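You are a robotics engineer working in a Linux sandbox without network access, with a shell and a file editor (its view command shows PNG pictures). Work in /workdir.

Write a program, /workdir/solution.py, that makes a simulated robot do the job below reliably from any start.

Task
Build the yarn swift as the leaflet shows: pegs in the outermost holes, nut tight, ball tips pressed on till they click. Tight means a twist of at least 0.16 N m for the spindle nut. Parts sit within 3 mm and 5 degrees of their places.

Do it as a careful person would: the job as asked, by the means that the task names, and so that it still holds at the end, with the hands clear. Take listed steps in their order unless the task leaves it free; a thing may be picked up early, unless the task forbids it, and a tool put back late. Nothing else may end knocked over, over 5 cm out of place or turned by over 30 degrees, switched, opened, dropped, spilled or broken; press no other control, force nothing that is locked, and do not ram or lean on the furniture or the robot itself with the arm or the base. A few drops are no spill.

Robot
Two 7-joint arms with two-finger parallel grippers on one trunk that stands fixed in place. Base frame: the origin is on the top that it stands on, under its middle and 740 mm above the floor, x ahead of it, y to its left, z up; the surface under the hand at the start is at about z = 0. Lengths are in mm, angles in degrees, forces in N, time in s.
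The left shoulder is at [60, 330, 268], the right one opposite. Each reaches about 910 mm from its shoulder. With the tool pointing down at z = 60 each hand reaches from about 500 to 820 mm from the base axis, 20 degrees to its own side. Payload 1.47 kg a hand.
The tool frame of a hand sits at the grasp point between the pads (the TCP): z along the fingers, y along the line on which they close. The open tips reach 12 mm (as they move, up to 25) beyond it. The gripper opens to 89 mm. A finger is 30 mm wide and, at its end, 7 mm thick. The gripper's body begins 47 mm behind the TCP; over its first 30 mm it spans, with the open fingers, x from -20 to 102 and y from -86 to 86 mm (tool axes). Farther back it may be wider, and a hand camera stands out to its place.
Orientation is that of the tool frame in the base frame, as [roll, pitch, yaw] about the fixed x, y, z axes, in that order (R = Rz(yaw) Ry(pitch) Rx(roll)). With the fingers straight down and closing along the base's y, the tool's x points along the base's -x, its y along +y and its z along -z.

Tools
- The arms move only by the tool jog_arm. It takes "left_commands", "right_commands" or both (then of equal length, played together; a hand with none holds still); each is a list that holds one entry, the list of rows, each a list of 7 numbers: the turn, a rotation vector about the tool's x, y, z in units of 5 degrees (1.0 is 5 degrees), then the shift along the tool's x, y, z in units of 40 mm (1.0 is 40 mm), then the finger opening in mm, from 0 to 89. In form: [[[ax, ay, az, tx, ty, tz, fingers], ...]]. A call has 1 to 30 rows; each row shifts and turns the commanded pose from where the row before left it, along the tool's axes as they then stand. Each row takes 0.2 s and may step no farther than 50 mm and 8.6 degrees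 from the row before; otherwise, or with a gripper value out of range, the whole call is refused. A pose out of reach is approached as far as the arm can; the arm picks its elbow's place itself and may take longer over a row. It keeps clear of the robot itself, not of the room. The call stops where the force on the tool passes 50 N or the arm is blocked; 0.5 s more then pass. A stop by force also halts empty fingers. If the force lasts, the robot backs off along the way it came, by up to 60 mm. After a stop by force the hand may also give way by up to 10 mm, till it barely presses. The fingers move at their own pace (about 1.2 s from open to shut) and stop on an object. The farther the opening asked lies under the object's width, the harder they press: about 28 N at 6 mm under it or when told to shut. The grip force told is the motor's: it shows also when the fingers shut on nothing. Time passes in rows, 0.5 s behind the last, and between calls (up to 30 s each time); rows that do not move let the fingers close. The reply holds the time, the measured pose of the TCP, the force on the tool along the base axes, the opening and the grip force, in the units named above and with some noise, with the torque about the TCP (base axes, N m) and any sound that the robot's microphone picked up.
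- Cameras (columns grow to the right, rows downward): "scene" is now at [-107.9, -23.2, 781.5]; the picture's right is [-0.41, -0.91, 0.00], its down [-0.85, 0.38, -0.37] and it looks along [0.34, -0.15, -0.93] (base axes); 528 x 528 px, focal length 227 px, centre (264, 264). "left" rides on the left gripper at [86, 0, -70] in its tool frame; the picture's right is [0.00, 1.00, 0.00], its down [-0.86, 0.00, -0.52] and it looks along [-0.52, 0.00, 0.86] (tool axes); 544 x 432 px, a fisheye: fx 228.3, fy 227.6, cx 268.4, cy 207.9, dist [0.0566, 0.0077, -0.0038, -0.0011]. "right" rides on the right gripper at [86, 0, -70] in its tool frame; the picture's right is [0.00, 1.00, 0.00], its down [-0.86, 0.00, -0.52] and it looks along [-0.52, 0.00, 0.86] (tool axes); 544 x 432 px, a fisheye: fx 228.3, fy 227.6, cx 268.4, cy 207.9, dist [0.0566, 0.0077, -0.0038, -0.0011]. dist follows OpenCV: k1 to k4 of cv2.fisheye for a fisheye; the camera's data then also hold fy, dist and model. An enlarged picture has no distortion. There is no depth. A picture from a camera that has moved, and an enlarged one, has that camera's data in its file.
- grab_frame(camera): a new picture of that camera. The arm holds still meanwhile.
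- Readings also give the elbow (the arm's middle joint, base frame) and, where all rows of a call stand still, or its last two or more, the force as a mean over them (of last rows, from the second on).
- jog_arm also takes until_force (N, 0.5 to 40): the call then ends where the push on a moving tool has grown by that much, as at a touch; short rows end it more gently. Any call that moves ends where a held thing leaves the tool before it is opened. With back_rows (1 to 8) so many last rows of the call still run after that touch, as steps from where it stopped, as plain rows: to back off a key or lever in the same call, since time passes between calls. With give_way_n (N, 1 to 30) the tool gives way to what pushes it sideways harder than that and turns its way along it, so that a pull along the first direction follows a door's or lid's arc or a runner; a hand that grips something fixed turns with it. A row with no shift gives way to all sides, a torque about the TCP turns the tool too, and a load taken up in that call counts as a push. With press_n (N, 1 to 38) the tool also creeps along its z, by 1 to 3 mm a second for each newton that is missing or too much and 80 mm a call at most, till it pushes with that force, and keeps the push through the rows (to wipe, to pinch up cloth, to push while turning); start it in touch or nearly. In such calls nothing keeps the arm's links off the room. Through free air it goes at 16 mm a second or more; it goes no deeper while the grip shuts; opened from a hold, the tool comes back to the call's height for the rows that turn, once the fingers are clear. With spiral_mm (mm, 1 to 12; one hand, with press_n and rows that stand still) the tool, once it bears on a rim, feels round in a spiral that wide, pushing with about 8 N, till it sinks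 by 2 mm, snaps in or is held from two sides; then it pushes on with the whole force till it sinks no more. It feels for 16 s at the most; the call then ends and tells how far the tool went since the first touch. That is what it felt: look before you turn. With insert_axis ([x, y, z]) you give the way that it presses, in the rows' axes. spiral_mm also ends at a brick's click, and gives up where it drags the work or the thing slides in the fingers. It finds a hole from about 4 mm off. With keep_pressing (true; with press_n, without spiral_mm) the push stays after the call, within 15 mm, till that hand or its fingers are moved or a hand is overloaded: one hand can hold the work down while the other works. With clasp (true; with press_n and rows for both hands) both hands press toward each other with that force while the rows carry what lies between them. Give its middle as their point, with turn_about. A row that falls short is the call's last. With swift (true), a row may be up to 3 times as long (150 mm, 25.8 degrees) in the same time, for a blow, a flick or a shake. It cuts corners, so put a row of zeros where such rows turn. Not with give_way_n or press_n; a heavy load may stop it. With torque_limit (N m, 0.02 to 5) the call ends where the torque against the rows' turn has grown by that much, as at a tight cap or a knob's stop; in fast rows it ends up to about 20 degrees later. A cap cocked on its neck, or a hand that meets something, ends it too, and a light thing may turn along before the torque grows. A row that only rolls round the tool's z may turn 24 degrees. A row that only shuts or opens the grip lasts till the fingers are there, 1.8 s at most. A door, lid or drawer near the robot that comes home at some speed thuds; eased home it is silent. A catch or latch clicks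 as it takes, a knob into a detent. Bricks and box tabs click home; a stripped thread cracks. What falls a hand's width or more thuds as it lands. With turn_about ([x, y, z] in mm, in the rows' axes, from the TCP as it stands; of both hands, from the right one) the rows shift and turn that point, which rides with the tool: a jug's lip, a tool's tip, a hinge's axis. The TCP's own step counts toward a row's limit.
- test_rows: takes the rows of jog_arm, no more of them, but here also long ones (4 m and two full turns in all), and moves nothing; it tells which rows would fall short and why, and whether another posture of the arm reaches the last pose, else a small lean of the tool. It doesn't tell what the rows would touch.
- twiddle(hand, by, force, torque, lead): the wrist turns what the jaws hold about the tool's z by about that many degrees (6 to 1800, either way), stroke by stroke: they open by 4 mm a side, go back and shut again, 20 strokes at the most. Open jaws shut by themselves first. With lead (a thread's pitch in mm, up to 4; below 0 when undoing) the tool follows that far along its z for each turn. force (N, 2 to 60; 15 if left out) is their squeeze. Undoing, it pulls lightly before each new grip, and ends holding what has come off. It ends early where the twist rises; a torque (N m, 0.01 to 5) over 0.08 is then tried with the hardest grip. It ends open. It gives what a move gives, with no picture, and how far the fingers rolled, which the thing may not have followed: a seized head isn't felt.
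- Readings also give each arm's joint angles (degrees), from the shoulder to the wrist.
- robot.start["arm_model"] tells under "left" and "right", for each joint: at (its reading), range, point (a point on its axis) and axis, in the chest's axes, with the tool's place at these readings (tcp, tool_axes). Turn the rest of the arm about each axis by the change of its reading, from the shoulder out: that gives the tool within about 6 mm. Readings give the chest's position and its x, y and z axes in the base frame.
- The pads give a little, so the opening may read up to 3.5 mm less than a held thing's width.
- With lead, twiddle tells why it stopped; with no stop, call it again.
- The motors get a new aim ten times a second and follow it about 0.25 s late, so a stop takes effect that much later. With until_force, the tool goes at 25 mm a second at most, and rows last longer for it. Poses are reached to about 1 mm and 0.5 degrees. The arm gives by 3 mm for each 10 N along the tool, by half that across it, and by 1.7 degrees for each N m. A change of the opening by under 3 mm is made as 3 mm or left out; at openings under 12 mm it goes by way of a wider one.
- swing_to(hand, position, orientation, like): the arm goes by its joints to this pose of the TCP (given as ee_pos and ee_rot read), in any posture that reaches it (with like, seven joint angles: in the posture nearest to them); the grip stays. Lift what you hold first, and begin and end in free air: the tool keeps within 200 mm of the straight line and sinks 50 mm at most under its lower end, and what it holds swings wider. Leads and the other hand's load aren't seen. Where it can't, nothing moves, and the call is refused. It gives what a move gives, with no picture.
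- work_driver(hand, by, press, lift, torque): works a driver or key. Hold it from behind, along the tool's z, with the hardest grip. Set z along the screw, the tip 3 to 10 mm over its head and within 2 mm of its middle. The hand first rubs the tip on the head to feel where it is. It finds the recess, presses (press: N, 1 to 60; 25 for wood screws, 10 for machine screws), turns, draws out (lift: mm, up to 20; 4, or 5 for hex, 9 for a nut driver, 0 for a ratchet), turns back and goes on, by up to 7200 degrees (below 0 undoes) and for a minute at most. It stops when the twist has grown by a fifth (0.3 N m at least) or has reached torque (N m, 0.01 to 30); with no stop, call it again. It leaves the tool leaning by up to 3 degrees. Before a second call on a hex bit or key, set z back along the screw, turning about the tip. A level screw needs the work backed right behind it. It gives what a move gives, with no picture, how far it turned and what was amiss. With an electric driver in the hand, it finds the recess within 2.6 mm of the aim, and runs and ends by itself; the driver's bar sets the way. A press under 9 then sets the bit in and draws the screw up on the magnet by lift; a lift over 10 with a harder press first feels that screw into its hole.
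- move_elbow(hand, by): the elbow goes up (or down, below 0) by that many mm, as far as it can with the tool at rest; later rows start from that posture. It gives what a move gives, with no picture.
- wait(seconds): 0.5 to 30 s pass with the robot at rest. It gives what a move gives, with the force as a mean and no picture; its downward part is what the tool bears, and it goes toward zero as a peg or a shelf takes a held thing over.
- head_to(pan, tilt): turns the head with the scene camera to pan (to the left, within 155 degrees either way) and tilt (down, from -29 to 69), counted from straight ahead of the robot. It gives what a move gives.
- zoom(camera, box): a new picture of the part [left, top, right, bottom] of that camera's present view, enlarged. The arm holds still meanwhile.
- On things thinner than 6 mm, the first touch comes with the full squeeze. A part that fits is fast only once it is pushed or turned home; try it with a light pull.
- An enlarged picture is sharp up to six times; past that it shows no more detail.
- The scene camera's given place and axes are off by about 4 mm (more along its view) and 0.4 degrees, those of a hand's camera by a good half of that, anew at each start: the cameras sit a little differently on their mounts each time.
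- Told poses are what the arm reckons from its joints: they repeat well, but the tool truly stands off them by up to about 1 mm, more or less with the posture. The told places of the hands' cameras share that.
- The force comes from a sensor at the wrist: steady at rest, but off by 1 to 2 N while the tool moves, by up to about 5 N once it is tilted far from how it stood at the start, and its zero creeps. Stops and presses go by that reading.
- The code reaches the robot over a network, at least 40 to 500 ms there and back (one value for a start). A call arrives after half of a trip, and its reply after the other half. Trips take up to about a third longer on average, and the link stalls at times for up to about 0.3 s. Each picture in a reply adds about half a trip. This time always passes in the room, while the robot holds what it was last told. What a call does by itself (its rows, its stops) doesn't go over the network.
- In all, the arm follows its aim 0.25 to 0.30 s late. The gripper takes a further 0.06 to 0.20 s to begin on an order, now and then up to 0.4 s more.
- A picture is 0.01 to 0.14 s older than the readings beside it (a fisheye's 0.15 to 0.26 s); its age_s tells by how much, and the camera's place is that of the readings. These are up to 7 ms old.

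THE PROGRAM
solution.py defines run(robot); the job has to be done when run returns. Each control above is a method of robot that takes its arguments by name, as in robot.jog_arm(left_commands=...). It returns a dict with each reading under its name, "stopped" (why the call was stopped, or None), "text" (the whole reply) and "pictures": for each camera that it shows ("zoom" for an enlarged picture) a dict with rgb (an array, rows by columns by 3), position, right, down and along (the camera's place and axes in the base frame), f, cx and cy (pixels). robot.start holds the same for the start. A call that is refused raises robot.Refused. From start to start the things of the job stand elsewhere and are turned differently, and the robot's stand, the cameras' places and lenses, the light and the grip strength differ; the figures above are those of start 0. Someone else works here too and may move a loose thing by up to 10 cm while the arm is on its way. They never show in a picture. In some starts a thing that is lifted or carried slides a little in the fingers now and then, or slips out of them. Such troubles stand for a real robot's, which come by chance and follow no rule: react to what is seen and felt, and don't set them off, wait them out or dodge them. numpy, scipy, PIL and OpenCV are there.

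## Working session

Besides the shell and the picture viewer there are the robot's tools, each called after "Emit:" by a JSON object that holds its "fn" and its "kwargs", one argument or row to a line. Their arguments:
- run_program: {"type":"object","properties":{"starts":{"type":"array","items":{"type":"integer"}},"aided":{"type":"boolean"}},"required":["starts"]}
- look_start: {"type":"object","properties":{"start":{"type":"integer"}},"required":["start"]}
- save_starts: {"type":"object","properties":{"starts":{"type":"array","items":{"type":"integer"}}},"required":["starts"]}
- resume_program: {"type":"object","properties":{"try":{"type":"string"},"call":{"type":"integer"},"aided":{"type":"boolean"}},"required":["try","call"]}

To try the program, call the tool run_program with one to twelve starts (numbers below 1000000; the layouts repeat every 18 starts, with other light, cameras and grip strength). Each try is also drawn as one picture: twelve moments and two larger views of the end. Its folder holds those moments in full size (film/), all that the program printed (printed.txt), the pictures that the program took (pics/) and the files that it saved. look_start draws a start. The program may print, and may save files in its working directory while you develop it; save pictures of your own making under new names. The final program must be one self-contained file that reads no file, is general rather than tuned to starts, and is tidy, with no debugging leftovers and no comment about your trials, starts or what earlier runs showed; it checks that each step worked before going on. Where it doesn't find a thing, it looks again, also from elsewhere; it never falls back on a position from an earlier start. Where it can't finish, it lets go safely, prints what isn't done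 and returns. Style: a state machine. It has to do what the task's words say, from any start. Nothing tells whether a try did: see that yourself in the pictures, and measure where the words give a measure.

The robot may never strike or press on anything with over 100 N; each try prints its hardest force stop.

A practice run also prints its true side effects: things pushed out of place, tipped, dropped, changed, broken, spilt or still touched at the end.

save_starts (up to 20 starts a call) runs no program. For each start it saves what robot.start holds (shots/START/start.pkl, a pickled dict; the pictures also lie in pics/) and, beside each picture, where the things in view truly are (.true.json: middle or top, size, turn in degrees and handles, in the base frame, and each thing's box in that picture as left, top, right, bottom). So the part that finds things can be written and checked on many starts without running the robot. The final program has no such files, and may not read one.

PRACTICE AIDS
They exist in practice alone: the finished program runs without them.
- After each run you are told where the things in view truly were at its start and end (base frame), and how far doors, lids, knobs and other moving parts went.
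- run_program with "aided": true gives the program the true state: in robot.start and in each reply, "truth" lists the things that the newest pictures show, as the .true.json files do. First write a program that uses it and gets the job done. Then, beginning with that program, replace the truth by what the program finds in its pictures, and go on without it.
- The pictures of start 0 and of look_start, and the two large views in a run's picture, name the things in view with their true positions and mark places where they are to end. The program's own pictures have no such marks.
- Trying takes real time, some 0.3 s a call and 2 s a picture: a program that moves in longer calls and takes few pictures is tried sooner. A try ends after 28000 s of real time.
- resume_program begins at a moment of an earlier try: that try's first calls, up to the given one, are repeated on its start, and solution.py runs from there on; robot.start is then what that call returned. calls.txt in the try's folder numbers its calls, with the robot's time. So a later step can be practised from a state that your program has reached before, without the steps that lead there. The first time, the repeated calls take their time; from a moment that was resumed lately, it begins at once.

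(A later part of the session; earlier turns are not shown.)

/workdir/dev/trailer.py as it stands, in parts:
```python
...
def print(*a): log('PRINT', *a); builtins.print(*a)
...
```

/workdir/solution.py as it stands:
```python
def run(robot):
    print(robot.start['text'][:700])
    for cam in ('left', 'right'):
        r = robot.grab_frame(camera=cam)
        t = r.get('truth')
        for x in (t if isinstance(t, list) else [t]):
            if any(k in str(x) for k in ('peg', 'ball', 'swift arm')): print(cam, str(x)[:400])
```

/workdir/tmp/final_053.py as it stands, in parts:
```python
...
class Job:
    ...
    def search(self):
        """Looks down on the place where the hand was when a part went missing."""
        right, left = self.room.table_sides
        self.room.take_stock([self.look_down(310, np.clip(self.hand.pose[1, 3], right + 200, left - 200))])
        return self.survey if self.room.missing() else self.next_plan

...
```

```bash
cd /workdir; cp tmp/final_053.py solution.py; cat > tmp/pegs.py <<'E'
import glob,re,sys
for d in sorted(sum([glob.glob(f'runs/{a}*') for a in sys.argv[1:]],[])):
    log=open(d+'/log.txt').read(); parts=re.split(r'^(?=STATE )',log,flags=re.M); out=[]
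    for i,p in enumerate(parts):
        m=re.match(r'STATE press_home call (\d+) built (\d+) peg',p)
        if not m: continue
        v=[(float(a),float(b),c) for a,b,c in re.findall(r'push F (\S+) h (\S+) (\[.*?\])',p)]
        g=[(float(a),float(b)) for a,b in re.findall(r'push F (\S+) h (\S+)',parts[i-1])]
        at=lambda f:next((h for F,h,_ in v if F>=f),9)
        ck=re.search(r'check sup (\S+).* d \[(.*?)\]',parts[i+1])
        out.append(f"{m[1]}: {at(4):4.1f} {at(10):4.1f} {at(14):4.1f} {v[-1][1]:4.1f}@{v[-1][0]:2.0f} d{','.join(ck[2].split()[:2]) if ck else '':10}")
    print(d[5:].replace('_start','/'),' |'.join(out))
E
python3 tmp/pegs.py 042 048 051
```

```text
042/88 302:  5.3  4.9 -0.8 -0.9@19 d-0.6,0.1   |357:  3.5  1.0  0.9  1.0@19 d-3.3,3.1   |415:  4.2 -1.2 -2.2 -2.1@19 d-1.3,2.3   |472:  3.3 -1.2 -1.4 -1.8@18 d-2.3,-1.7 
042/89 519:  4.0 -0.6 -0.9 -1.1@18 d-2.1,-1.7  |575:  3.8  0.7  0.3  0.3@18 d-2.4,-3.3  |630:  0.1 -0.8 -1.5 -1.5@18 d-2.2,2.5   |688:  5.2  2.4 -2.1 -2.6@19 d1.1,2.    
042/90 295:  4.3 -0.4 -0.5 -0.7@18 d-0.7,1.8   |354:  4.8  0.0 -0.7 -0.5@19 d-1.,-4.6   |413:  1.6 -1.7 -2.6 -3.0@18 d-2.,-1.    |467:  4.4 -1.2 -1.5 -2.2@19 d-1.2,3.1  
042/91 321:  5.3  4.6 -0.7 -1.2@19 d-0.1,2.1   |374:  1.0  0.8  1.0  0.5@18 d-3.2,-4.   |426:  4.1 -1.0 -1.8 -2.0@18 d-1.8,1.5   |487:  3.7 -1.2 -1.8 -2.0@20 d-1.9,3.   
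042/92 301:  3.8  2.7 -1.1 -1.8@18 d-1.8,0.3   |361:  5.0  4.3  0.5  0.7@19 d-0.5,1.4   |416:  3.7 -1.8 -2.6 -3.0@18 d-2.,-0.9   |477:  5.2  1.3 -1.8 -2.0@19 d0.7,-3.1  
042/93 301:  4.1 -0.8 -1.4 -2.0@18 d-0.7,-1.4  |359:  4.3  3.4 -0.4 -0.3@21 d-0.2,-2.1  |416:  4.6 -1.9 -2.3 -2.7@19 d-1.9,1.7   |468:  4.2 -1.4 -1.8 -2.1@20 d-1.8,0.8  
042/94 285:  3.9  2.6 -1.0 -1.4@20 d-1.4,2.6   |338:  4.4  0.3  0.2 -0.3@19 d-2.6,0.2   |393:  3.9 -2.4 -2.5 -2.8@19 d-2.,3.1    |449:  3.6 -1.2 -1.9 -2.4@20 d-0.6,-3.9 
042/95 351:  5.0  3.1 -0.0 -0.2@19 d-1.7,3.2   |405:  3.8  0.1  0.2 -0.5@19 d-3.2,-1.   |466:  4.7 -0.0 -1.9 -2.6@19 d-2.,-0.3   |531:  4.7  2.9 -1.7 -1.9@19 d-2.8,1.7  
042/96 340:  3.9  1.2 -1.2 -1.3@19 d-2.4,0.1   |398:  4.0  0.9  0.7  0.7@19 d-2.,3.7    |456:  4.2  1.0 -2.7 -3.2@19 d-2.1,0.2   |514:  3.5 -0.8 -0.9 -1.0@18 d-2.2,-2.4 
042/97 279:  3.6 -0.2 -0.6 -1.6@18 d-0.7,2.3   |337:  4.6  0.4  0.1  0.1@19 d1.2,-3.6   |395:  5.4  3.9 -1.6 -2.1@18 d-0.8,-1.4  |450:  4.9 -1.4 -1.7 -2.0@18 d-3.8,2.2  
042/98 344:  5.7  0.2 -0.2 -0.6@19 d-1.3,0.4   |403:  3.9  0.1 -0.3 -0.4@20 d-3.1,1.2   |457:  5.2 -0.9 -1.8 -1.9@18 d-0.3,2.1   |511:  3.9 -0.6 -1.0 -1.4@19 d-0.6,-3.2 
042/99 268:  1.9 -0.0 -0.5 -0.8@19 d-3.1,1.2   |327:  5.1  4.4  0.2 -0.2@18 d-2.2,2.6   |379:  4.6 -0.9 -1.5 -1.7@19 d-1.6,2.2   |438:  5.4  3.8 -2.4 -3.1@19 d-3.8,0.4  
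048/100 308:  5.3  4.3 -1.1 -0.9@19 d-2.3,0.7   |362:  0.9  0.8  0.5  0.4@20 d2.1,3.2    |420:  4.8  3.0 -2.3 -2.6@18 d-1.5,2.7   |480:  4.3 -1.5 -2.2 -2.2@18 d-1.9,-2.8 
048/101 328:  0.9 -1.0 -1.3 -1.7@19 d-1.6,4.    |385:  2.6 -0.5 -0.7 -1.1@18 d-2.8,0.4   |445:  5.3  2.9 -0.3 -0.8@18 d-3.5,-2.1  |502:  3.0 -3.0 -2.9 -3.6@19 d-4.3,0.7  
048/102 338:  2.8  0.2 -0.1 -0.4@18 d-2.3,2.3   |395:  4.5 -0.3 -0.0 -0.6@18 d-2.6,-1.9  |455:  5.1 -1.2 -2.1 -2.8@18 d-1.6,-1.   |513:  5.9  2.3 -1.2 -2.0@19 d-1.4,1.6  
048/103 512:  5.0  1.9 -0.4 -0.7@19 d-0.9,1.4   |573:  4.8  0.3 -0.3 -0.4@21 d-4.6,-0.7  |634:  4.9 -1.0 -1.9 -2.0@20 d-2.5,1.8   |691:  5.5  3.5 -0.9 -1.3@20 d-1.7,1.9  
048/104 345:  4.8  0.3 -0.7 -1.0@18 d-1.9,2.2   |403:  4.6  0.3  0.1 -0.3@19 d-3.6,-0.7  |462:  4.6  2.3 -2.0 -2.3@19 d-2.2,1.1   |520:  4.8  2.1 -1.8 -2.3@19 d-2.6,1.5  
048/105 298:  3.1 -1.0 -0.8 -0.9@19 d-1.1,1.6   |355:  3.0  0.8 -1.0 -1.0@18 d-2.4,-2.4  |411:  2.9 -1.6 -2.8 -2.9@19 d-0.6,1.3   |463:  4.3 -1.5 -1.7 -2.2@19 d-2.5,3.   
048/106 296:  4.3  0.1 -0.3 -0.7@18 d-4.5,-0.   |357:  4.7 -0.2 -0.9 -1.0@19 d-1.1,2.7   |416:  4.4 -1.4 -1.6 -2.2@19 d-1.,0.9    |478:  5.2  2.6 -2.0 -3.0@19 d1.7,-2.   
048/107 345:  5.1 -0.9 -0.9 -1.8@18 d-0.8,-1.4  |401:  3.3  0.6  0.2  0.5@18 d0.1,-1.8   |451:  2.9 -2.4 -2.9 -3.0@20 d-1.3,0.9   |514:  4.4  2.6 -1.9 -2.1@20 d-1.2,2.5  
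048/108 295:  5.3  0.4 -0.2 -0.0@20 d-0.5,2.7   |348:  3.6  1.2  1.1  0.7@18 d-1.7,-3.6  |398:  3.6 -1.5 -2.1 -2.2@19 d-2.,-0.1   |455:  4.6 -0.2 -0.8 -1.5@20 d-0.9,3.3  
048/109 330:  0.4  0.1 -0.0 -0.1@18 d0.4,2.1    |380:  0.9  0.3 -0.0 -0.2@18 d-4.8,-2.4  |441:  4.4 -2.2 -3.0 -3.5@19 d-1.1,0.4   |495:  4.1 -1.1 -1.3 -1.7@18 d-1.4,3.4  
048/110 286:  3.4  2.4 -1.7 -1.7@19 d0.1,2.9    |338:  3.4 -0.8 -1.1 -1.4@20 d-1.1,-1.6  |395:  3.7 -2.8 -3.1 -3.5@19 d-1.7,0.7   |447: -1.2 -2.1 -2.7 -2.2@19 d-1.,3.7   
048/111 327:  4.3 -0.3 -0.3 -0.8@18 d-0.6,-1.   |387:  4.9 -0.3  0.3  0.3@18 d-0.8,-2.5  |437:  1.8 -1.6 -1.7 -2.4@19 d-2.6,-0.4  |498:  3.9 -0.8 -1.5 -1.1@19 d-1.1,2.2  
051/118 312:  4.4  0.4 -0.2 -0.4@18 d-1.8,0.    |367:  3.6  0.5  0.2  0.1@18 d2.1,2.4    |416:  4.3 -1.8 -1.6 -2.3@18 d-2.,1.5    |468:  4.6 -1.0 -1.6 -2.0@18 d-1.1,-3.6 
051/120 292:  5.5 -1.2 -1.7 -2.2@19 d-0.5,1.2   |356:  3.0  2.2 -0.3 -0.7@18 d-0.4,-3.7  |418:  5.3  4.0 -2.9 -2.8@18 d-0.4,-0.5  |478:  3.8 -2.0 -2.8 -2.9@19 d0.8,3.1   
051/124 291:  4.4 -0.5 -0.7 -1.6@19 d-1.3,0.5   |350:  4.5  1.3 -0.6 -1.4@20 d-0.7,2.1   |410:  5.4 -1.9 -2.6 -3.4@18 d-0.6,1.7   |468:  4.3  2.6 -2.1 -2.5@19 d2.6,-3.3  
051/125 358:  4.5 -0.4 -0.4 -1.1@19 d-0.7,1.6   |414:  4.9  0.0  0.1 -0.2@20 d0.3,-2.    |476:  4.9  3.8 -2.2 -2.7@19 d1.4,-0.5   |538:  5.1  3.1 -1.3 -1.6@19 d1.7,-0.3  
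051/126 296:  4.0 -1.0 -1.3 -1.8@18 d-0.6,0.5   |347:  4.2  0.6  0.5  0.3@20 d-0.9,3.2   |401:  5.2 -2.0 -1.9 -2.5@19 d0.4,3.2    |463:  3.7 -1.6 -2.0 -2.7@19 d-1.6,-2.1 
051/127 322:  3.9 -0.5 -0.8 -1.0@20 d-0.3,2.3   |380:  4.0  2.7  0.6  0.5@19 d-2.6,-3.1  |436:  5.6 -1.5 -2.5 -3.2@19 d-1.,0.3    |494:  4.7 -1.2 -1.6 -1.9@20 d0.4,1.9   
051/128 288:  0.9  0.4  0.1  0.3@19 d-4.,-0.5   |346:  4.8  2.4  0.2 -0.1@20 d-2.9,1.8   |405:  4.5 -1.1 -1.1 -1.6@19 d-1.5,-3.   |464:  3.3 -0.3 -1.1 -1.4@19 d0.3,-4.2  
051/129 343:  4.1  0.4 -0.1 -0.3@18 d0.3,-1.9   |397:  2.4  0.2  0.5  0.5@18 d-1.4,-3.5  |458:  3.3 -1.4 -2.0 -2.1@19 d-4.,-0.1   |516:  4.1 -1.6 -1.6 -2.3@20 d-1.6,2.6  
051/130 302:  4.9 -0.8 -1.5 -1.7@19 d-0.7,0.9   |356:  4.5  0.6  0.5  0.1@18 d-2.9,2.7   |410:  4.6  3.0 -2.5 -2.6@19 d-0.,1.7    |467:  4.4 -1.2 -1.8 -2.1@19 d-0.9,-2.7 
051/131 451:  5.4 -0.6 -1.1 -1.3@19 d-0.9,1.    |504:  3.1 -0.5 -1.5 -1.9@19 d-2.8,2.    |563:  2.9 -1.7 -2.3 -2.7@19 d-2.,2.8    |625:  6.2  2.7 -0.0 -0.6@19 d-4.2,-0.6 
051/132 282:  4.6  4.0  0.4 -0.7@18 d-1.4,2.    |339:  4.8  3.6 -0.2 -0.4@19 d-0.8,-1.7  |395:  4.7 -2.1 -2.5 -3.0@20 d0.8,-2.1   |453:  4.3  2.6 -1.8 -1.8@18 d-3.,2.6   
051/133 287:  2.6  0.2 -0.0 -0.1@18 d-0.8,3.5   |345:  4.8  0.0 -0.1 -0.5@20 d-0.7,-3.9  |404:  5.6  4.2 -2.1 -2.3@18 d-2.,-0.2   |459:  3.8  2.4 -0.8 -1.5@19 d-1.8,4.2  
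```

```bash
cd /workdir; ls; wc -l src/*; md5sum solution.py tmp/final_053.py; cat src/60_job.py
```

```text
dev
pics
runs
shots
solution.py
src
start0
tmp
   116 src/00_head.py
   180 src/10_parts.py
   325 src/20_vision.py
   289 src/30_arms.py
   232 src/40_room.py
   305 src/50_plan.py
   690 src/60_job.py
  2137 total
d7c78fdcb408e2b310873cbc155d29d9  solution.py
d7c78fdcb408e2b310873cbc155d29d9  tmp/final_053.py


# ---------------------------------------------------------------- the job

TABLE_LENGTH = 1400.
SURVEY_BOX, SURVEY_LEVEL = [130, 0, 410, 245], 430.
# Sets of places to look down from: x, and the distances from the table's right edge.
VIEWS = ((310, (260, 710, 1160)), (250, (200, 530, 870, 1200)), (380, (330, 620, 910, 1200)))
ARM_END = [Block(-60, 20, 33.6, -18, 0), Bore(0, 0, 5.05)]
PEG_END = [Drum(80, 7, PEG_SHOULDER, 7, 'top'), *STUD]
NUT_PITCH, NUT_TWIST = 1.25, .23
# Where to try a part that catches on an edge: along the fingers and across them.
SIDESTEPS = ((0, 0), (1.3, 0), (-1.3, 0), (0, 1.3), (0, -1.3), (2.4, 0), (-2.4, 0))
# How far a part is moved to and fro each time that it catches on the spindle.
WRIGGLES = (1.3, 2, 1.3, 2, 2.6, 2.6)
# The forces that press a part home, each with the lean that rolls it if it stays stuck.
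PRESSES = ((18, 5), (22, 9), (27, 11), (34, 11))
# For each step: how many troubles, choices of a move and turns of the cross are borne.
TROUBLES, CHOICES, SQUARINGS = 12, 18, 4


def sidestep(pose, count):
    along, across = SIDESTEPS[count % len(SIDESTEPS)]
    return shifted(pose, along * np.cross(UP, pose[:3, 1]) + across * pose[:3, 1])


class Job:
    """The state machine. Each state is a method that returns the next one."""

    def __init__(self, robot):
        readings = {key: value for key, value in robot.start.items() if key != 'pictures'}
        self.hands = [Hand(robot, name, readings) for name in ('left', 'right')]
        self.room = Room(self.hands, table_sides([Picture(robot.start['pictures']['scene'])]))
        self.built, self.parked = [], set()
        self.worker = self.site = self.part = self.move = self.target = None
        self.hand, self.free_level, self.way_up = self.hands[0], 0., UP
        self.aside = self.offered = self.home = False
        self.surveys = self.troubles = self.choices = self.catches = self.squarings = 0

    @property
    def step(self):
        return STEPS[len(self.built)]

    @property
    def stand(self):
        return self.built[:LOWER_ARM]

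    @property
    def cross(self):
        """The arms with all that they carry."""
        return self.built[LOWER_ARM:]

    @property
    def complete(self):
        return len(self.built) == len(STEPS)

    @property
    def place(self):
        """Where the present step's part belongs."""
        return self.site if self.step.on is None else self.built[self.step.on].pose @ self.step.place

    @property
    def next_plan(self):
        """The state that plans anew; the base's site is open till the base stands on it."""
        return self.plan_site if not self.built else self.measure_swift if self.troubles else self.choose

    # -- moving

    def park(self, hand):
        if hand.name in self.parked:
            return
        foot = hand.chain.shoulder * [1, 1, 0]
        for azimuth in np.sign(foot[1]) * np.array([60, 30, 0]):
            pose = downward(foot + flat(azimuth) * 250 + UP * 560, azimuth)
            if self.room.clearance(hand, hand.chain.inverse(pose)[0], self.room.walls(), gripper_balls(89))[0] > 25:
                break
        self.room.travel(hand, pose)
        self.parked.add(hand.name)

    def park_others(self, hand):
        for other in self.hands:
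            if other is not hand:
                self.park(other)

    def send(self, hand, pose):
        """Brings a hand to a pose in free air, with the other one out of the way."""
        self.park_others(hand)
        self.parked.discard(hand.name)
        self.hand, self.free_level, self.way_up = hand, 0., UP
        self.room.travel(hand, pose)
        self.free_level = pose[2, 3]

    def aim_at(self, target):
        self.move = self.move._replace(put=target @ inv(self.target) @ self.move.put)
        self.target = target

    def seat_pose(self):
        """The tool's pose with the held part in its place."""
        return self.move.put @ inv(self.move.hold) @ inv(self.hand.load_pose)

    def close_on_part(self):
        self.hand.set_fingers(0)
        if abs(self.hand.width + 1.5 - self.move.width) > 3.5:
            raise Trouble(f'the fingers did not close on the {self.part.name}')

    def let_go(self):
        """Opens the fingers and rises to where the camera sees the part."""
        hand, part = self.hand, self.part
        if hand.load:
            level = upright(place_of(self.target), yaw_of(hand.pose @ hand.load_pose))
            part.pose = self.target if tilt_of(self.target) > 45 else level
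        hand.set_fingers(self.move.width + 12)
        hand.load = None
        level = self.free_level if self.aside else max(self.target[2, 3] + part.kind.top, SPINDLE_TOP) + 50
        hand.move(raised(hand.aim, level - hand.pose[2, 3]), 15)

    def come_down(self):
        """Feels the way down to just over the pose at which the part is taken."""
        self.hand.move(self.move.hover)
        self.hand.move(raised(self.move.pick, LIFT), 5, until_force=8)

    def rise(self):
        """Takes the hand back up to the free air, the way it came down."""
        hand = self.hand
        for way, most in ((UP, LIFT), (self.way_up / self.way_up[2], None)):
            hand.glide(shifted(hand.aim, way * np.clip(self.free_level - hand.pose[2, 3], 0, most)), 6)

    def touch_down(self, goal, step=1., force=3.):
        """Lowers the hand to a little under a goal. Tells whether it touched on the way."""
        hand = self.hand
        stopped = hand.glide(raised(hand.aim, goal[2, 3] - 4 - hand.pose[2, 3]), step, until_force=force)
        self.feel_load()
        return bool(stopped)

    def feel_load(self):
        if self.hand.load and not self.hand.holding:
            raise Trouble(f'the {self.part.name} has left the fingers')

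    def slide_down(self, goal, slack, wriggles):
        """Lowers the held part along the spindle, wriggling it where it catches. Tells whether it came near goal."""
        hand = self.hand
        for reach in (0, *wriggles):
            if reach:
                low = raised(hand.aim, -2.5)
                hand.jog([*shifted(low, reach * flat(np.repeat(np.arange(8) * 135., 2))), low])
            if hand.pose[2, 3] < goal[2, 3] + 12 or not self.touch_down(raised(goal, 9), 2.5, 6):
                self.touch_down(goal, 1.2, 4)
            if hand.pose[2, 3] < goal[2, 3] + slack:
                return True
        return False

    def enter(self, height):
        """Leads the held part over the spindle's end, which it meets at a height over its seat."""
        rim, self.offered = raised(self.seat_pose(), height), True
        for count in range(len(SIDESTEPS)):
            self.hand.home_in(raised(sidestep(rim, count), 4))
            if self.slide_down(raised(rim, -6), 2, WRIGGLES[:2]):
                return
            self.hand.move(raised(self.hand.aim, 10))
        raise Trouble(f'the {self.part.name} did not go over the spindle')

    def start_push(self, seat, rim, free):
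        """Leads the hand from over the rim to the height at which the fit gets tight, and takes up the cross's play."""
        self.hand.home_in(raised(seat, rim + 3))
        self.hand.move(raised(self.hand.aim, free - rim - 3), 1)
        return Push(self.hand, place_of(self.built[LOWER_ARM].pose), seat, free)

    # -- measuring

    def look_down(self, x, y):
        """A wide picture of the table from high over a place."""
        self.send(min(self.hands, key=lambda h: abs(h.chain.shoulder[1] - y)), downward((x, y, SURVEY_LEVEL), 0))
        if self.worker is None:
            self.hand.check_camera()
        return self.hand.zoom(SURVEY_BOX)

    def measure(self, part):
        """Measures a part that lies under the hand. One that went missing may have fallen over."""
        kind, strayed = part.kind, bool(part.misses) and part.name in RESTS
        middle = carry(part.pose, UP * (50 if part.name == 'base' else kind.top / 2))
        radius = 70 if kind.length else max(kind.width, kind.top * .8) / 2 + 20
        picture = self.hand.look(middle, radius * (1.4 if strayed else 1))
        if strayed:
            found = fit_rest(picture, part)
            if found.support > SEEN:
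                part.pose = found.pose
            elif part.fallen:
                raise Trouble(f'the {part.name} is not where it was seen')
        if not part.fallen:
            self.measure_upright(part, picture)

    def measure_upright(self, part, picture):
        """Measures a part that rests as it should. A bar may turn out to be its twin."""
        kind, name = part.kind, part.name

        def fitted(as_name):
            return fit([picture], KINDS[as_name].solids, part.pose,
                       (8, 8, 3, 0, 0, 3) if kind.length else (8, 8, 0, 0, 0, 0), (15, 15, 0))

        if kind.length:
            notched, plain = TWINS[kind.patch]
            sign = SPINDLE if notched == 'base' else [Notch(kind.width / 2 + 1.8, kind.width, kind.top)]
            name = notched if shows(picture, sign, fitted(notched).pose) > FAINT else plain
        found = fitted(name)
        centre = SPINDLE if name == 'base' else KINDS[name].solids[-1:]
        if found.support < SEEN or kind.length and shows(picture, centre, found.pose) < SEEN:
            raise Trouble(f'the {part.name} is not where it was seen')
        if name != part.name:
            twin, = self.room.named(name)
            if twin.fitted:
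                raise Trouble(f'the {part.name} is not recognised')
            twin.name, part.name = part.name, name
        shift = place_of(found.pose - part.pose) * [1, 1, 0]
        if name == 'peg':
            rack, = self.room.named('rack')
            rack.pose = shifted(rack.pose, shift)
            self.room.fill_rack()
        else:
            part.pose = frame(place_of(part.pose) + shift, found.pose[:3, :3])

    def measure_load(self, carried):
        """Measures where the fingers have taken their part or, once it was carried, how far it has slid in them."""
        hand = self.hand
        part, pose = hand.load, hand.pose @ hand.load_pose
        kind, long = part.kind, part.kind.length > 0 or part.name == 'peg'
        reach = 45 if kind.length else max(kind.width, kind.top * .7) / 2 + 22
        pictures = [hand.look(carry(pose, UP * kind.top * .6), reach)]
        if kind.length:
            pictures.append(hand.look(carry(pose, (kind.length / 4 + 40, 0, kind.top)), 60))
        if carried:
            pads = frame(carry(inv(hand.load_pose), UP * 15))
            found = fit(pictures, kind.solids, pose, (0, .4, 3, 0, 2 * long, 0), (0, 0, 9), pads)
        else:
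            found = fit(pictures, kind.solids, pose, (3, .4, 0, 0, 0, 0), (5, 0, 0))
        if kind.length:
            found = fit(pictures[:1], kind.solids[-1:], found.pose, (2, 1, 0, 0, 0, 0), (2, 0, 0))
        if found.support < (SEEN if carried else FAINT):
            raise Trouble(f'the {part.name} is not in the fingers as it was taken')
        hand.load_pose = inv(hand.pose) @ found.pose

    def locate(self, what, solids, pose, height):
        """Measures how far something that lies under the hand is from the pose it should have."""
        pictures = [self.hand.look(place_of(pose) + UP * height, 26)]
        spread = (5, 5, 0, 0, 0, 2 * (solids is ARM_END))
        found = best_fit(fit(pictures, solids, pose, spread, (reach, reach, 0)) for reach in (4, 9, 15))
        if solids is ARM_END and found.support > SEEN:
            found = fit(pictures, solids[1:], found.pose, (5, 5, 0, 0, 0, 0), (3, 3, 0))
        if found.support < CLEAR:
            raise Trouble(f'the {what} is not where it was')
        return place_of(found.pose - pose)

    def measure_spindle(self):
        self.shift_swift(self.locate('spindle', SPINDLE, self.built[0].pose, SPINDLE_TOP - 4))

    def seek_spindle(self):
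        """Seeks the spindle all round its place, as the swift may have been pushed aside."""
        pose, near = self.built[0].pose, range(-100, 101, 20)
        pictures = [self.hand.look(place_of(pose) + UP * SPINDLE_TOP, 130)]
        found = best_fit(fit(pictures, SPINDLE, guess, (5, 5, 0, 0, 0, 0), (11, 11, 0))
                         for guess in shifted(pose, lattice(near, near, [0])))
        if found.support > CLEAR:
            self.shift_swift(place_of(found.pose - pose))

    def measure_seat(self):
        """Measures the spindle, hole or stud that the present part goes onto."""
        if self.step.name not in PUSH_FITS:
            self.measure_spindle()
            return self.aim_at(self.place)
        place, hub = self.place, place_of(self.built[LOWER_ARM].pose)
        shift = (self.locate('hole', ARM_END, place, 0) if self.step.name == 'peg' else
                 self.locate('stud', PEG_END, self.built[self.step.on].pose, PEG_TOP - 5))
        self.turn_parts(self.cross, wrap(heading_of(place_of(place) + shift - hub) - heading_of(place_of(place) - hub)))
        return self.aim_at(shifted(place, shift))

    def shift_swift(self, by):
        for part in self.built:
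            part.pose = shifted(part.pose, by)

    def spin(self, by):
        """A turn about the spindle."""
        hub = place_of(self.built[0].pose)
        return upright(hub, by) @ frame(-hub)

    def can_turn(self, by):
        """Whether the cross would stand clear of the robot and the leaflet after a turn."""
        balls = np.vstack([placed(self.spin(by) @ part.pose, part_balls(part.name)) for part in self.cross])
        return gaps(MAST + self.room.columns() + self.room.shapes(self.room.named('leaflet')), balls) > 3

    def turn_parts(self, parts, by):
        for part in parts:
            part.pose = self.spin(by) @ part.pose

    # -- states

    def survey(self):
        """Looks down on the whole table."""
        right, (x, ys) = self.room.table_sides[0], VIEWS[self.surveys % len(VIEWS)]
        self.surveys += 1
        pictures = [self.look_down(x, right + y) for y in ys]
        right = min(right, table_sides(pictures)[0])
        self.room.table_sides = right, right + TABLE_LENGTH
        self.room.take_stock(pictures)
        for peg in self.room.named('peg'):
            if peg.pose is None:
                peg.misses.clear()
        self.room.fill_rack()
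        if self.room.missing():
            raise Trouble(f'the {self.room.missing()[0].name} was not found')
        if self.worker is None:
            leaflet, = self.room.named('leaflet')
            near, far = sorted(self.room.named('base', 'foot'), key=lambda p: norm(place_of(p.pose - leaflet.pose)))
            near.name, far.name = 'base', 'foot'
        return self.next_plan

    def search(self):
        """Looks down on the place where the hand was when a part went missing."""
< truncated lines 336-386 >
...rt from above. If it is another or lies otherwise than thought, the plan is made anew."""
        hand, part = self.move.hand, self.part
        self.send(hand, self.move.hover)
        self.way_up = place_of(hand.aim - raised(self.move.pick, LIFT))
        hand.set_fingers(self.move.width + FINGER_PLAY)
        name, before = part.name, part.pose
        self.measure(part)
        turned = abs(tilt_of(part.pose) - tilt_of(before)) > 1 or norm(turn_between(before, part.pose)) > 8
        if turned or part.name != name:
            return self.next_plan
        self.move = self.move._replace(pick=part.pose @ inv(before) @ self.move.pick)
        return self.drag if self.move.drags else self.pick

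    def drag(self):
        """Slides a part into the open, with the shut fingertips on its top."""
        hand, move = self.hand, self.move
        hand.set_fingers(0)
        self.come_down()
        if not self.touch_down(raised(move.pick, -3)):
            raise Trouble(f'the fingertips did not meet the {self.part.name}')
        hand.move(raised(hand.aim, -2), 1)
        hand.move(shifted(hand.aim, place_of(move.put - move.pick)), 4, until_force=15)
        self.rise()
        hand.set_fingers(move.width + FINGER_PLAY)
        self.part.pose = self.target
        return self.next_plan

    def pick(self):
        hand, part, pick = self.hand, self.part, self.move.pick
        self.come_down()
        hand.home_in(raised(pick, 4), .6)
        hand.move(raised(hand.aim, pick[2, 3] - hand.pose[2, 3]), 2)
        if hand.thrust > 12:
            raise Trouble(f'the fingers bear on something beside the {part.name}')
        self.close_on_part()
        miss = place_of(inv(hand.pose) @ pick) * [1, 0, 1]
        hand.take(part, frame(miss) @ inv(self.move.hold))
        if not (self.aside or part.fallen or part.name == 'base'):
            self.measure_load(carried=False)
        hand.move(raised(hand.aim, LIFT), 3)
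        hand.move(self.move.hover, 6)
        return self.bring

    def bring(self):
        part = self.part
        if not self.aside:
            self.aim_at(self.place)
        self.send(self.hand, raised(self.move.put, rise_over(part.name, self.target)))
        self.feel_load()
        if self.aside or part.name == 'base':
            return self.set_down
        self.measure_load(carried=True)
        if not part.kind.length:
            self.measure_seat()
        return self.push_in if part.name in PUSH_FITS else self.thread_on

    def set_down(self):
        seat = self.seat_pose()
        self.hand.move(raised(seat, 24))
        self.touch_down(raised(seat, 10), 4, 5)
        self.touch_down(seat)
        self.let_go()
        return self.next_plan if self.aside else self.calibrate

    def thread_on(self):
        notch = self.part.kind.top / 2 if self.part.name in ('foot', 'upper arm') else 0
        self.enter(SPINDLE_TOP - notch - self.target[2, 3])
        return self.start_nut if self.part.name == 'nut' else self.slide_home

    def slide_home(self):
        self.home = self.slide_down(self.seat_pose(), 2.5 if self.part.kind.length else 5, WRIGGLES)
        if not self.home:
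            raise Trouble(f'the {self.part.name} did not go down to its place')
        return self.check

    def start_nut(self):
        self.touch_down(raised(self.hand.aim, -6), .6, 3)
        self.hand.load, self.part.pose = None, self.target
        return self.screw_down

    def screw_down(self):
        hand = self.hand
        for _ in range(6):
            stopped = hand.call('twiddle', hand=hand.name, by=1800, force=15, torque=.07, lead=NUT_PITCH)['stopped']
            hand.aim, hand.opening = hand.pose, hand.width
            if stopped and hand.pose[2, 3] < self.move.put[2, 3] + 3:
                return self.tighten
        raise Trouble('the nut does not run down')

    def tighten(self):
        """Turns the nut by small steps till the wrist feels the twist. Bearing down keeps the base from turning."""
        hand = self.hand
        hand.move(downward(place_of(self.move.put), yaw_of(hand.pose)), 2)
        self.close_on_part()
        hand.move(raised(hand.aim, -2.7), 1)
        rest = hand.reading('ft_torque')[2]
        for _ in range(20):
            hand.jog([hand.aim @ upright((0, 0, 0), turn) for turn in (1.5, 3)])
            if hand.reading('ft_torque')[2] - rest > NUT_TWIST:
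                hand.move(raised(hand.aim, 2.7), 1.5)
                self.home = True
                return self.check
        raise Trouble('the nut does not get tight')

    def push_in(self):
        """Pushes a peg into its hole or a ball onto its stud, till it stays there without the fingers."""
        hand, seat = self.hand, self.seat_pose()
        meets, tight, stays, enough, forces, firm = PUSH_FITS[self.part.name]
        self.offered, hand.clicked = True, False
        push = self.start_push(sidestep(seat, self.catches), meets, tight)
        for force in forces:
            push.press(force, enough)
            if push.height > stays:
                push.rock(1.2)
        push.press(forces[-1] if push.height > stays else firm, enough)
        push.ease_off()
        self.home = hand.clicked
        if self.home:
            return self.check
        with suppress(Trouble):
            self.measure_load(carried=True)
        if hand.pose[2, 3] - self.seat_pose()[2, 3] > stays:
            self.catches += 1
            raise Trouble(f'the {self.part.name} has caught on an edge')
        return self.press_home

    def press_home(self):
        """Presses a peg or a ball the rest of its way with the shut fingertips."""
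        hand, part = self.hand, self.part
        self.let_go()
        hand.set_fingers(0)
        turns, leans = lattice((0, 30, -30), (6, 0, -6)).T
        tips = downward(place_of(part.pose) + UP * part.kind.top, yaw_of(hand.pose) + turns, leans)
        seats = tips @ frame(-UP * SHUT_TIP)
        stops = stops_for(self.room, part.name, seats, part.pose)
        scores = ease(self.room, hand, stops, self.room.obstacles(hand, without=self.built + [part]), 0)[0]
        push = self.start_push(seats[np.argmax(scores - abs(turns) / 9 - abs(leans))], 10, 6)
        for force, lean in PRESSES:
            push.press(force, -6)
            seated = part.name == 'peg' and push.force >= force and push.height < 2.5
            if hand.clicked or seated or push.force < force:
                break
            push.roll(lean)
        push.ease_off()
        hand.move(raised(hand.aim, 30), 10)
        self.home = hand.clicked or seated
        if not self.home:
            raise Trouble(f'the {part.name} does not go home')
        return self.check

    def calibrate(self):
        """Measures the base from several sides, which also corrects the place of the hand's camera."""
        hand, base = self.hand, self.part
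        hand.set_fingers(70)
        azimuth = heading_of(place_of(base.pose) - hand.chain.shoulder)
        tip, pictures = place_of(base.pose) + UP * SPINDLE_TOP, []
        for turn, back, height in ((-110, 0, 55), (0, 0, 55), (110, 0, 55), (70, 70, 45)):
            self.send(hand, downward(tip + UP * height - flat(azimuth + turn) * back, azimuth + turn))
            pictures.append(hand.look(tip - UP * 50, 50))
        hand.mount, pose = fit_mount(pictures, base.kind.solids, base.pose)
        base.pose = upright(place_of(pose) * [1, 1, 0], yaw_of(pose))
        return self.tick_off

    def check(self):
        """Looks whether the part sits in its place, if need be from a second side."""
        hand, part = self.hand, self.part
        kind, loose = part.kind, not self.home
        self.let_go()
        if len(self.built) < NUT:
            with suppress(Trouble):
                self.measure_seat()
            part.pose = frame(place_of(self.target), part.pose[:3, :3])
        solids, height = (PEG_END, PEG_TOP - 5) if part.name == 'peg' else (kind.solids, kind.top)
        for turn in (0, -math.copysign(35, hand.joints[6])):
            if turn:
                hand.move(hand.aim @ upright((0, 0, 0), turn))
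            picture = hand.look(place_of(part.pose) + UP * height, 60 if kind.length else 40)
            found = fit([picture], solids, raised(part.pose, 5 * loose),
                        (3, 3, 5 * loose, 0, 0, 3 * bool(kind.length)), (10, 10, 0))
            if found.support > (SEEN if part.name in PUSH_FITS else FAINT):
                break
        else:
            self.offered = False
            raise Trouble(f'the {part.name} is not in its place')
        if loose and part.name in PUSH_FITS:
            part.pose = shifted(part.pose, place_of(found.pose - part.pose) * [1, 1, 0])
            return self.press_home
        if loose:
            return self.retake
        if part.name == 'nut':
            self.shift_swift(place_of(found.pose - part.pose))
        part.pose = found.pose if part.name in ('peg', 'nut') else frame(place_of(part.pose), found.pose[:3, :3])
        return self.tick_off

    def retake(self):
        """Measures how high a part sits that is loose on the spindle, and takes it again unless it is home."""
        hand, part, kind = self.hand, self.part, self.part.kind
        found = fit([hand.look(place_of(part.pose) + UP * (kind.top + 8), 50)], kind.solids, raised(part.pose, 10),
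                    (.5, .5, 8, 0, 0, 3 * bool(kind.length)), (1, 1, 16))
        if found.support < FAINT:
            raise Trouble(f'the {part.name} is not seen on the spindle')
        over = max(found.pose[2, 3] - part.pose[2, 3], 0)
        self.home = over < 4 and part.name != 'nut'
        if self.home:
            return self.check
        self.send(hand, raised(self.move.put, rise_over(part.name, self.target)))
        hand.move(raised(self.move.put, over), 4, until_force=8)
        if part.name == 'nut':
            return self.screw_down
        self.close_on_part()
        hand.take(part, inv(self.move.hold))
        return self.slide_home

    def tick_off(self):
        self.part.fitted, self.offered = True, False
        self.troubles = self.choices = self.catches = self.squarings = 0
        self.built.append(self.part)
        return self.measure_swift if self.part.name == 'nut' or self.complete else self.choose

    def measure_swift(self):
        """Measures where the swift stands, and how its feet and its cross are turned."""
        hand, top_bar = self.worker, [part for part in self.built if part.kind.length][-1]
        if not hand.load:
            hand.set_fingers(70)
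        hub = place_of(top_bar.pose)
        azimuth = heading_of(hub - hand.chain.shoulder)
        heading = azimuth + wrap(yaw_of(top_bar.pose) - azimuth, 180)
        self.send(hand, downward((*hub[:2], 240 if hand.load else 200), heading))
        try:
            if len(self.built) <= NUT:
                self.measure_spindle()
        except Trouble:
            self.seek_spindle()
            raise
        picture = hand.look(hub + flat(heading) * 70, 200)
        self.turn_parts(self.cross or self.stand, turn_of(picture, top_bar))
        if self.complete:
            self.turn_parts(self.stand, turn_of(picture, self.stand[0]))
            self.site = self.stand[0].pose
        return self.bring if hand.load else self.square_cross if len(self.built) > NUT else self.choose

    def square_cross(self):
        """Leads the cross, with the fingers astride an arm, to where the plan has it and at last over the feet."""
        hand, upper = self.worker, self.built[UPPER_ARM]
        askew, opening = wrap(yaw_of(self.site) - yaw_of(upper.pose), 90), upper.kind.width + FINGER_PLAY
        turn = next(filter(self.can_turn, askew * np.linspace(1, .2, 9)), 0.)
        starts = upper.pose @ upright((0, 0, 0), QUARTERS) @ downward((100, 0, 4 + tip_reach(opening)), 180)
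        stops = [starts, self.spin(turn) @ starts, raised(starts, HOVER)]
        scores = ease(self.room, hand, stops, self.room.obstacles(hand, without=self.built[:NUT]), opening)[0]
        if abs(turn) < 2.5 or self.squarings >= SQUARINGS or scores.max() == -np.inf:
            if abs(askew) > 5:
                print(f'the cross stays askew by {abs(askew):.0f} degrees')
            return self.choose
        self.squarings += 1
        start, end, hover = (poses[scores.argmax()] for poses in stops)
        self.send(hand, hover)
        hand.set_fingers(opening)
        hand.move(start, 6, until_force=5)
        hand.set_fingers(upper.kind.width + 2)
        hand.move(end, 2)
        hand.set_fingers(opening)
        self.rise()
        self.turn_parts(self.cross, turn)
        return self.measure_swift

    def recover(self):
        """Gets the hand into free air. It tries again with what it still holds, or looks for the part."""
        hand, part = self.hand, self.part
        if not hand.holding and hand.opening < 20:
            hand.load = None
            hand.set_fingers(max(hand.width, self.move.width) + FINGER_PLAY if part else 60)
        self.rise()
        if hand.holding:
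            self.offered = False
            if self.troubles % (6 if part.name == 'peg' else 2) == 0 and not self.aside:
                self.move, self.aside = self.move._replace(put=self.move.pick), True
                self.target = self.move.put @ inv(self.move.hold)
            return self.measure_swift if part.name in PUSH_FITS and not self.aside else self.bring
        hand.load = None
        if self.offered:
            part.pose = self.move.put @ inv(self.move.hold)
            return self.check
        self.part = None
        if part and not part.fitted:
            if part in self.room.racked():
                self.room.named('rack')[0].lose()
            part.lose()
        if self.worker and self.room.missing():
            return self.search
        return self.measure_swift if self.built else self.survey

    def give_up(self):
        """Sets down what the hand holds, and tells what is left."""
        hand = self.hand
        print('Not done:', ', '.join(step.name for step in STEPS[len(self.built):]) or 'squaring the cross')
        with suppress(Trouble):
            self.rise()
            if hand.holding:
                self.send(hand, self.move.hover)
                self.touch_down(self.move.pick, 3, 5)
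        with suppress(Trouble):
            hand.load = None
            hand.set_fingers(hand.width + FINGER_PLAY)
            self.rise()
            self.park(hand)

    def finish(self):
        for hand in self.hands:
            self.park(hand)
        print('The yarn swift is built.')

    def run(self, state):
        while state:
            try:
                state = state()
            except Trouble as trouble:
                print(trouble)
                self.troubles += 1
                state = self.recover if self.troubles < TROUBLES else self.give_up


def run(robot):
    job = Job(robot)
    job.run(job.survey)
```

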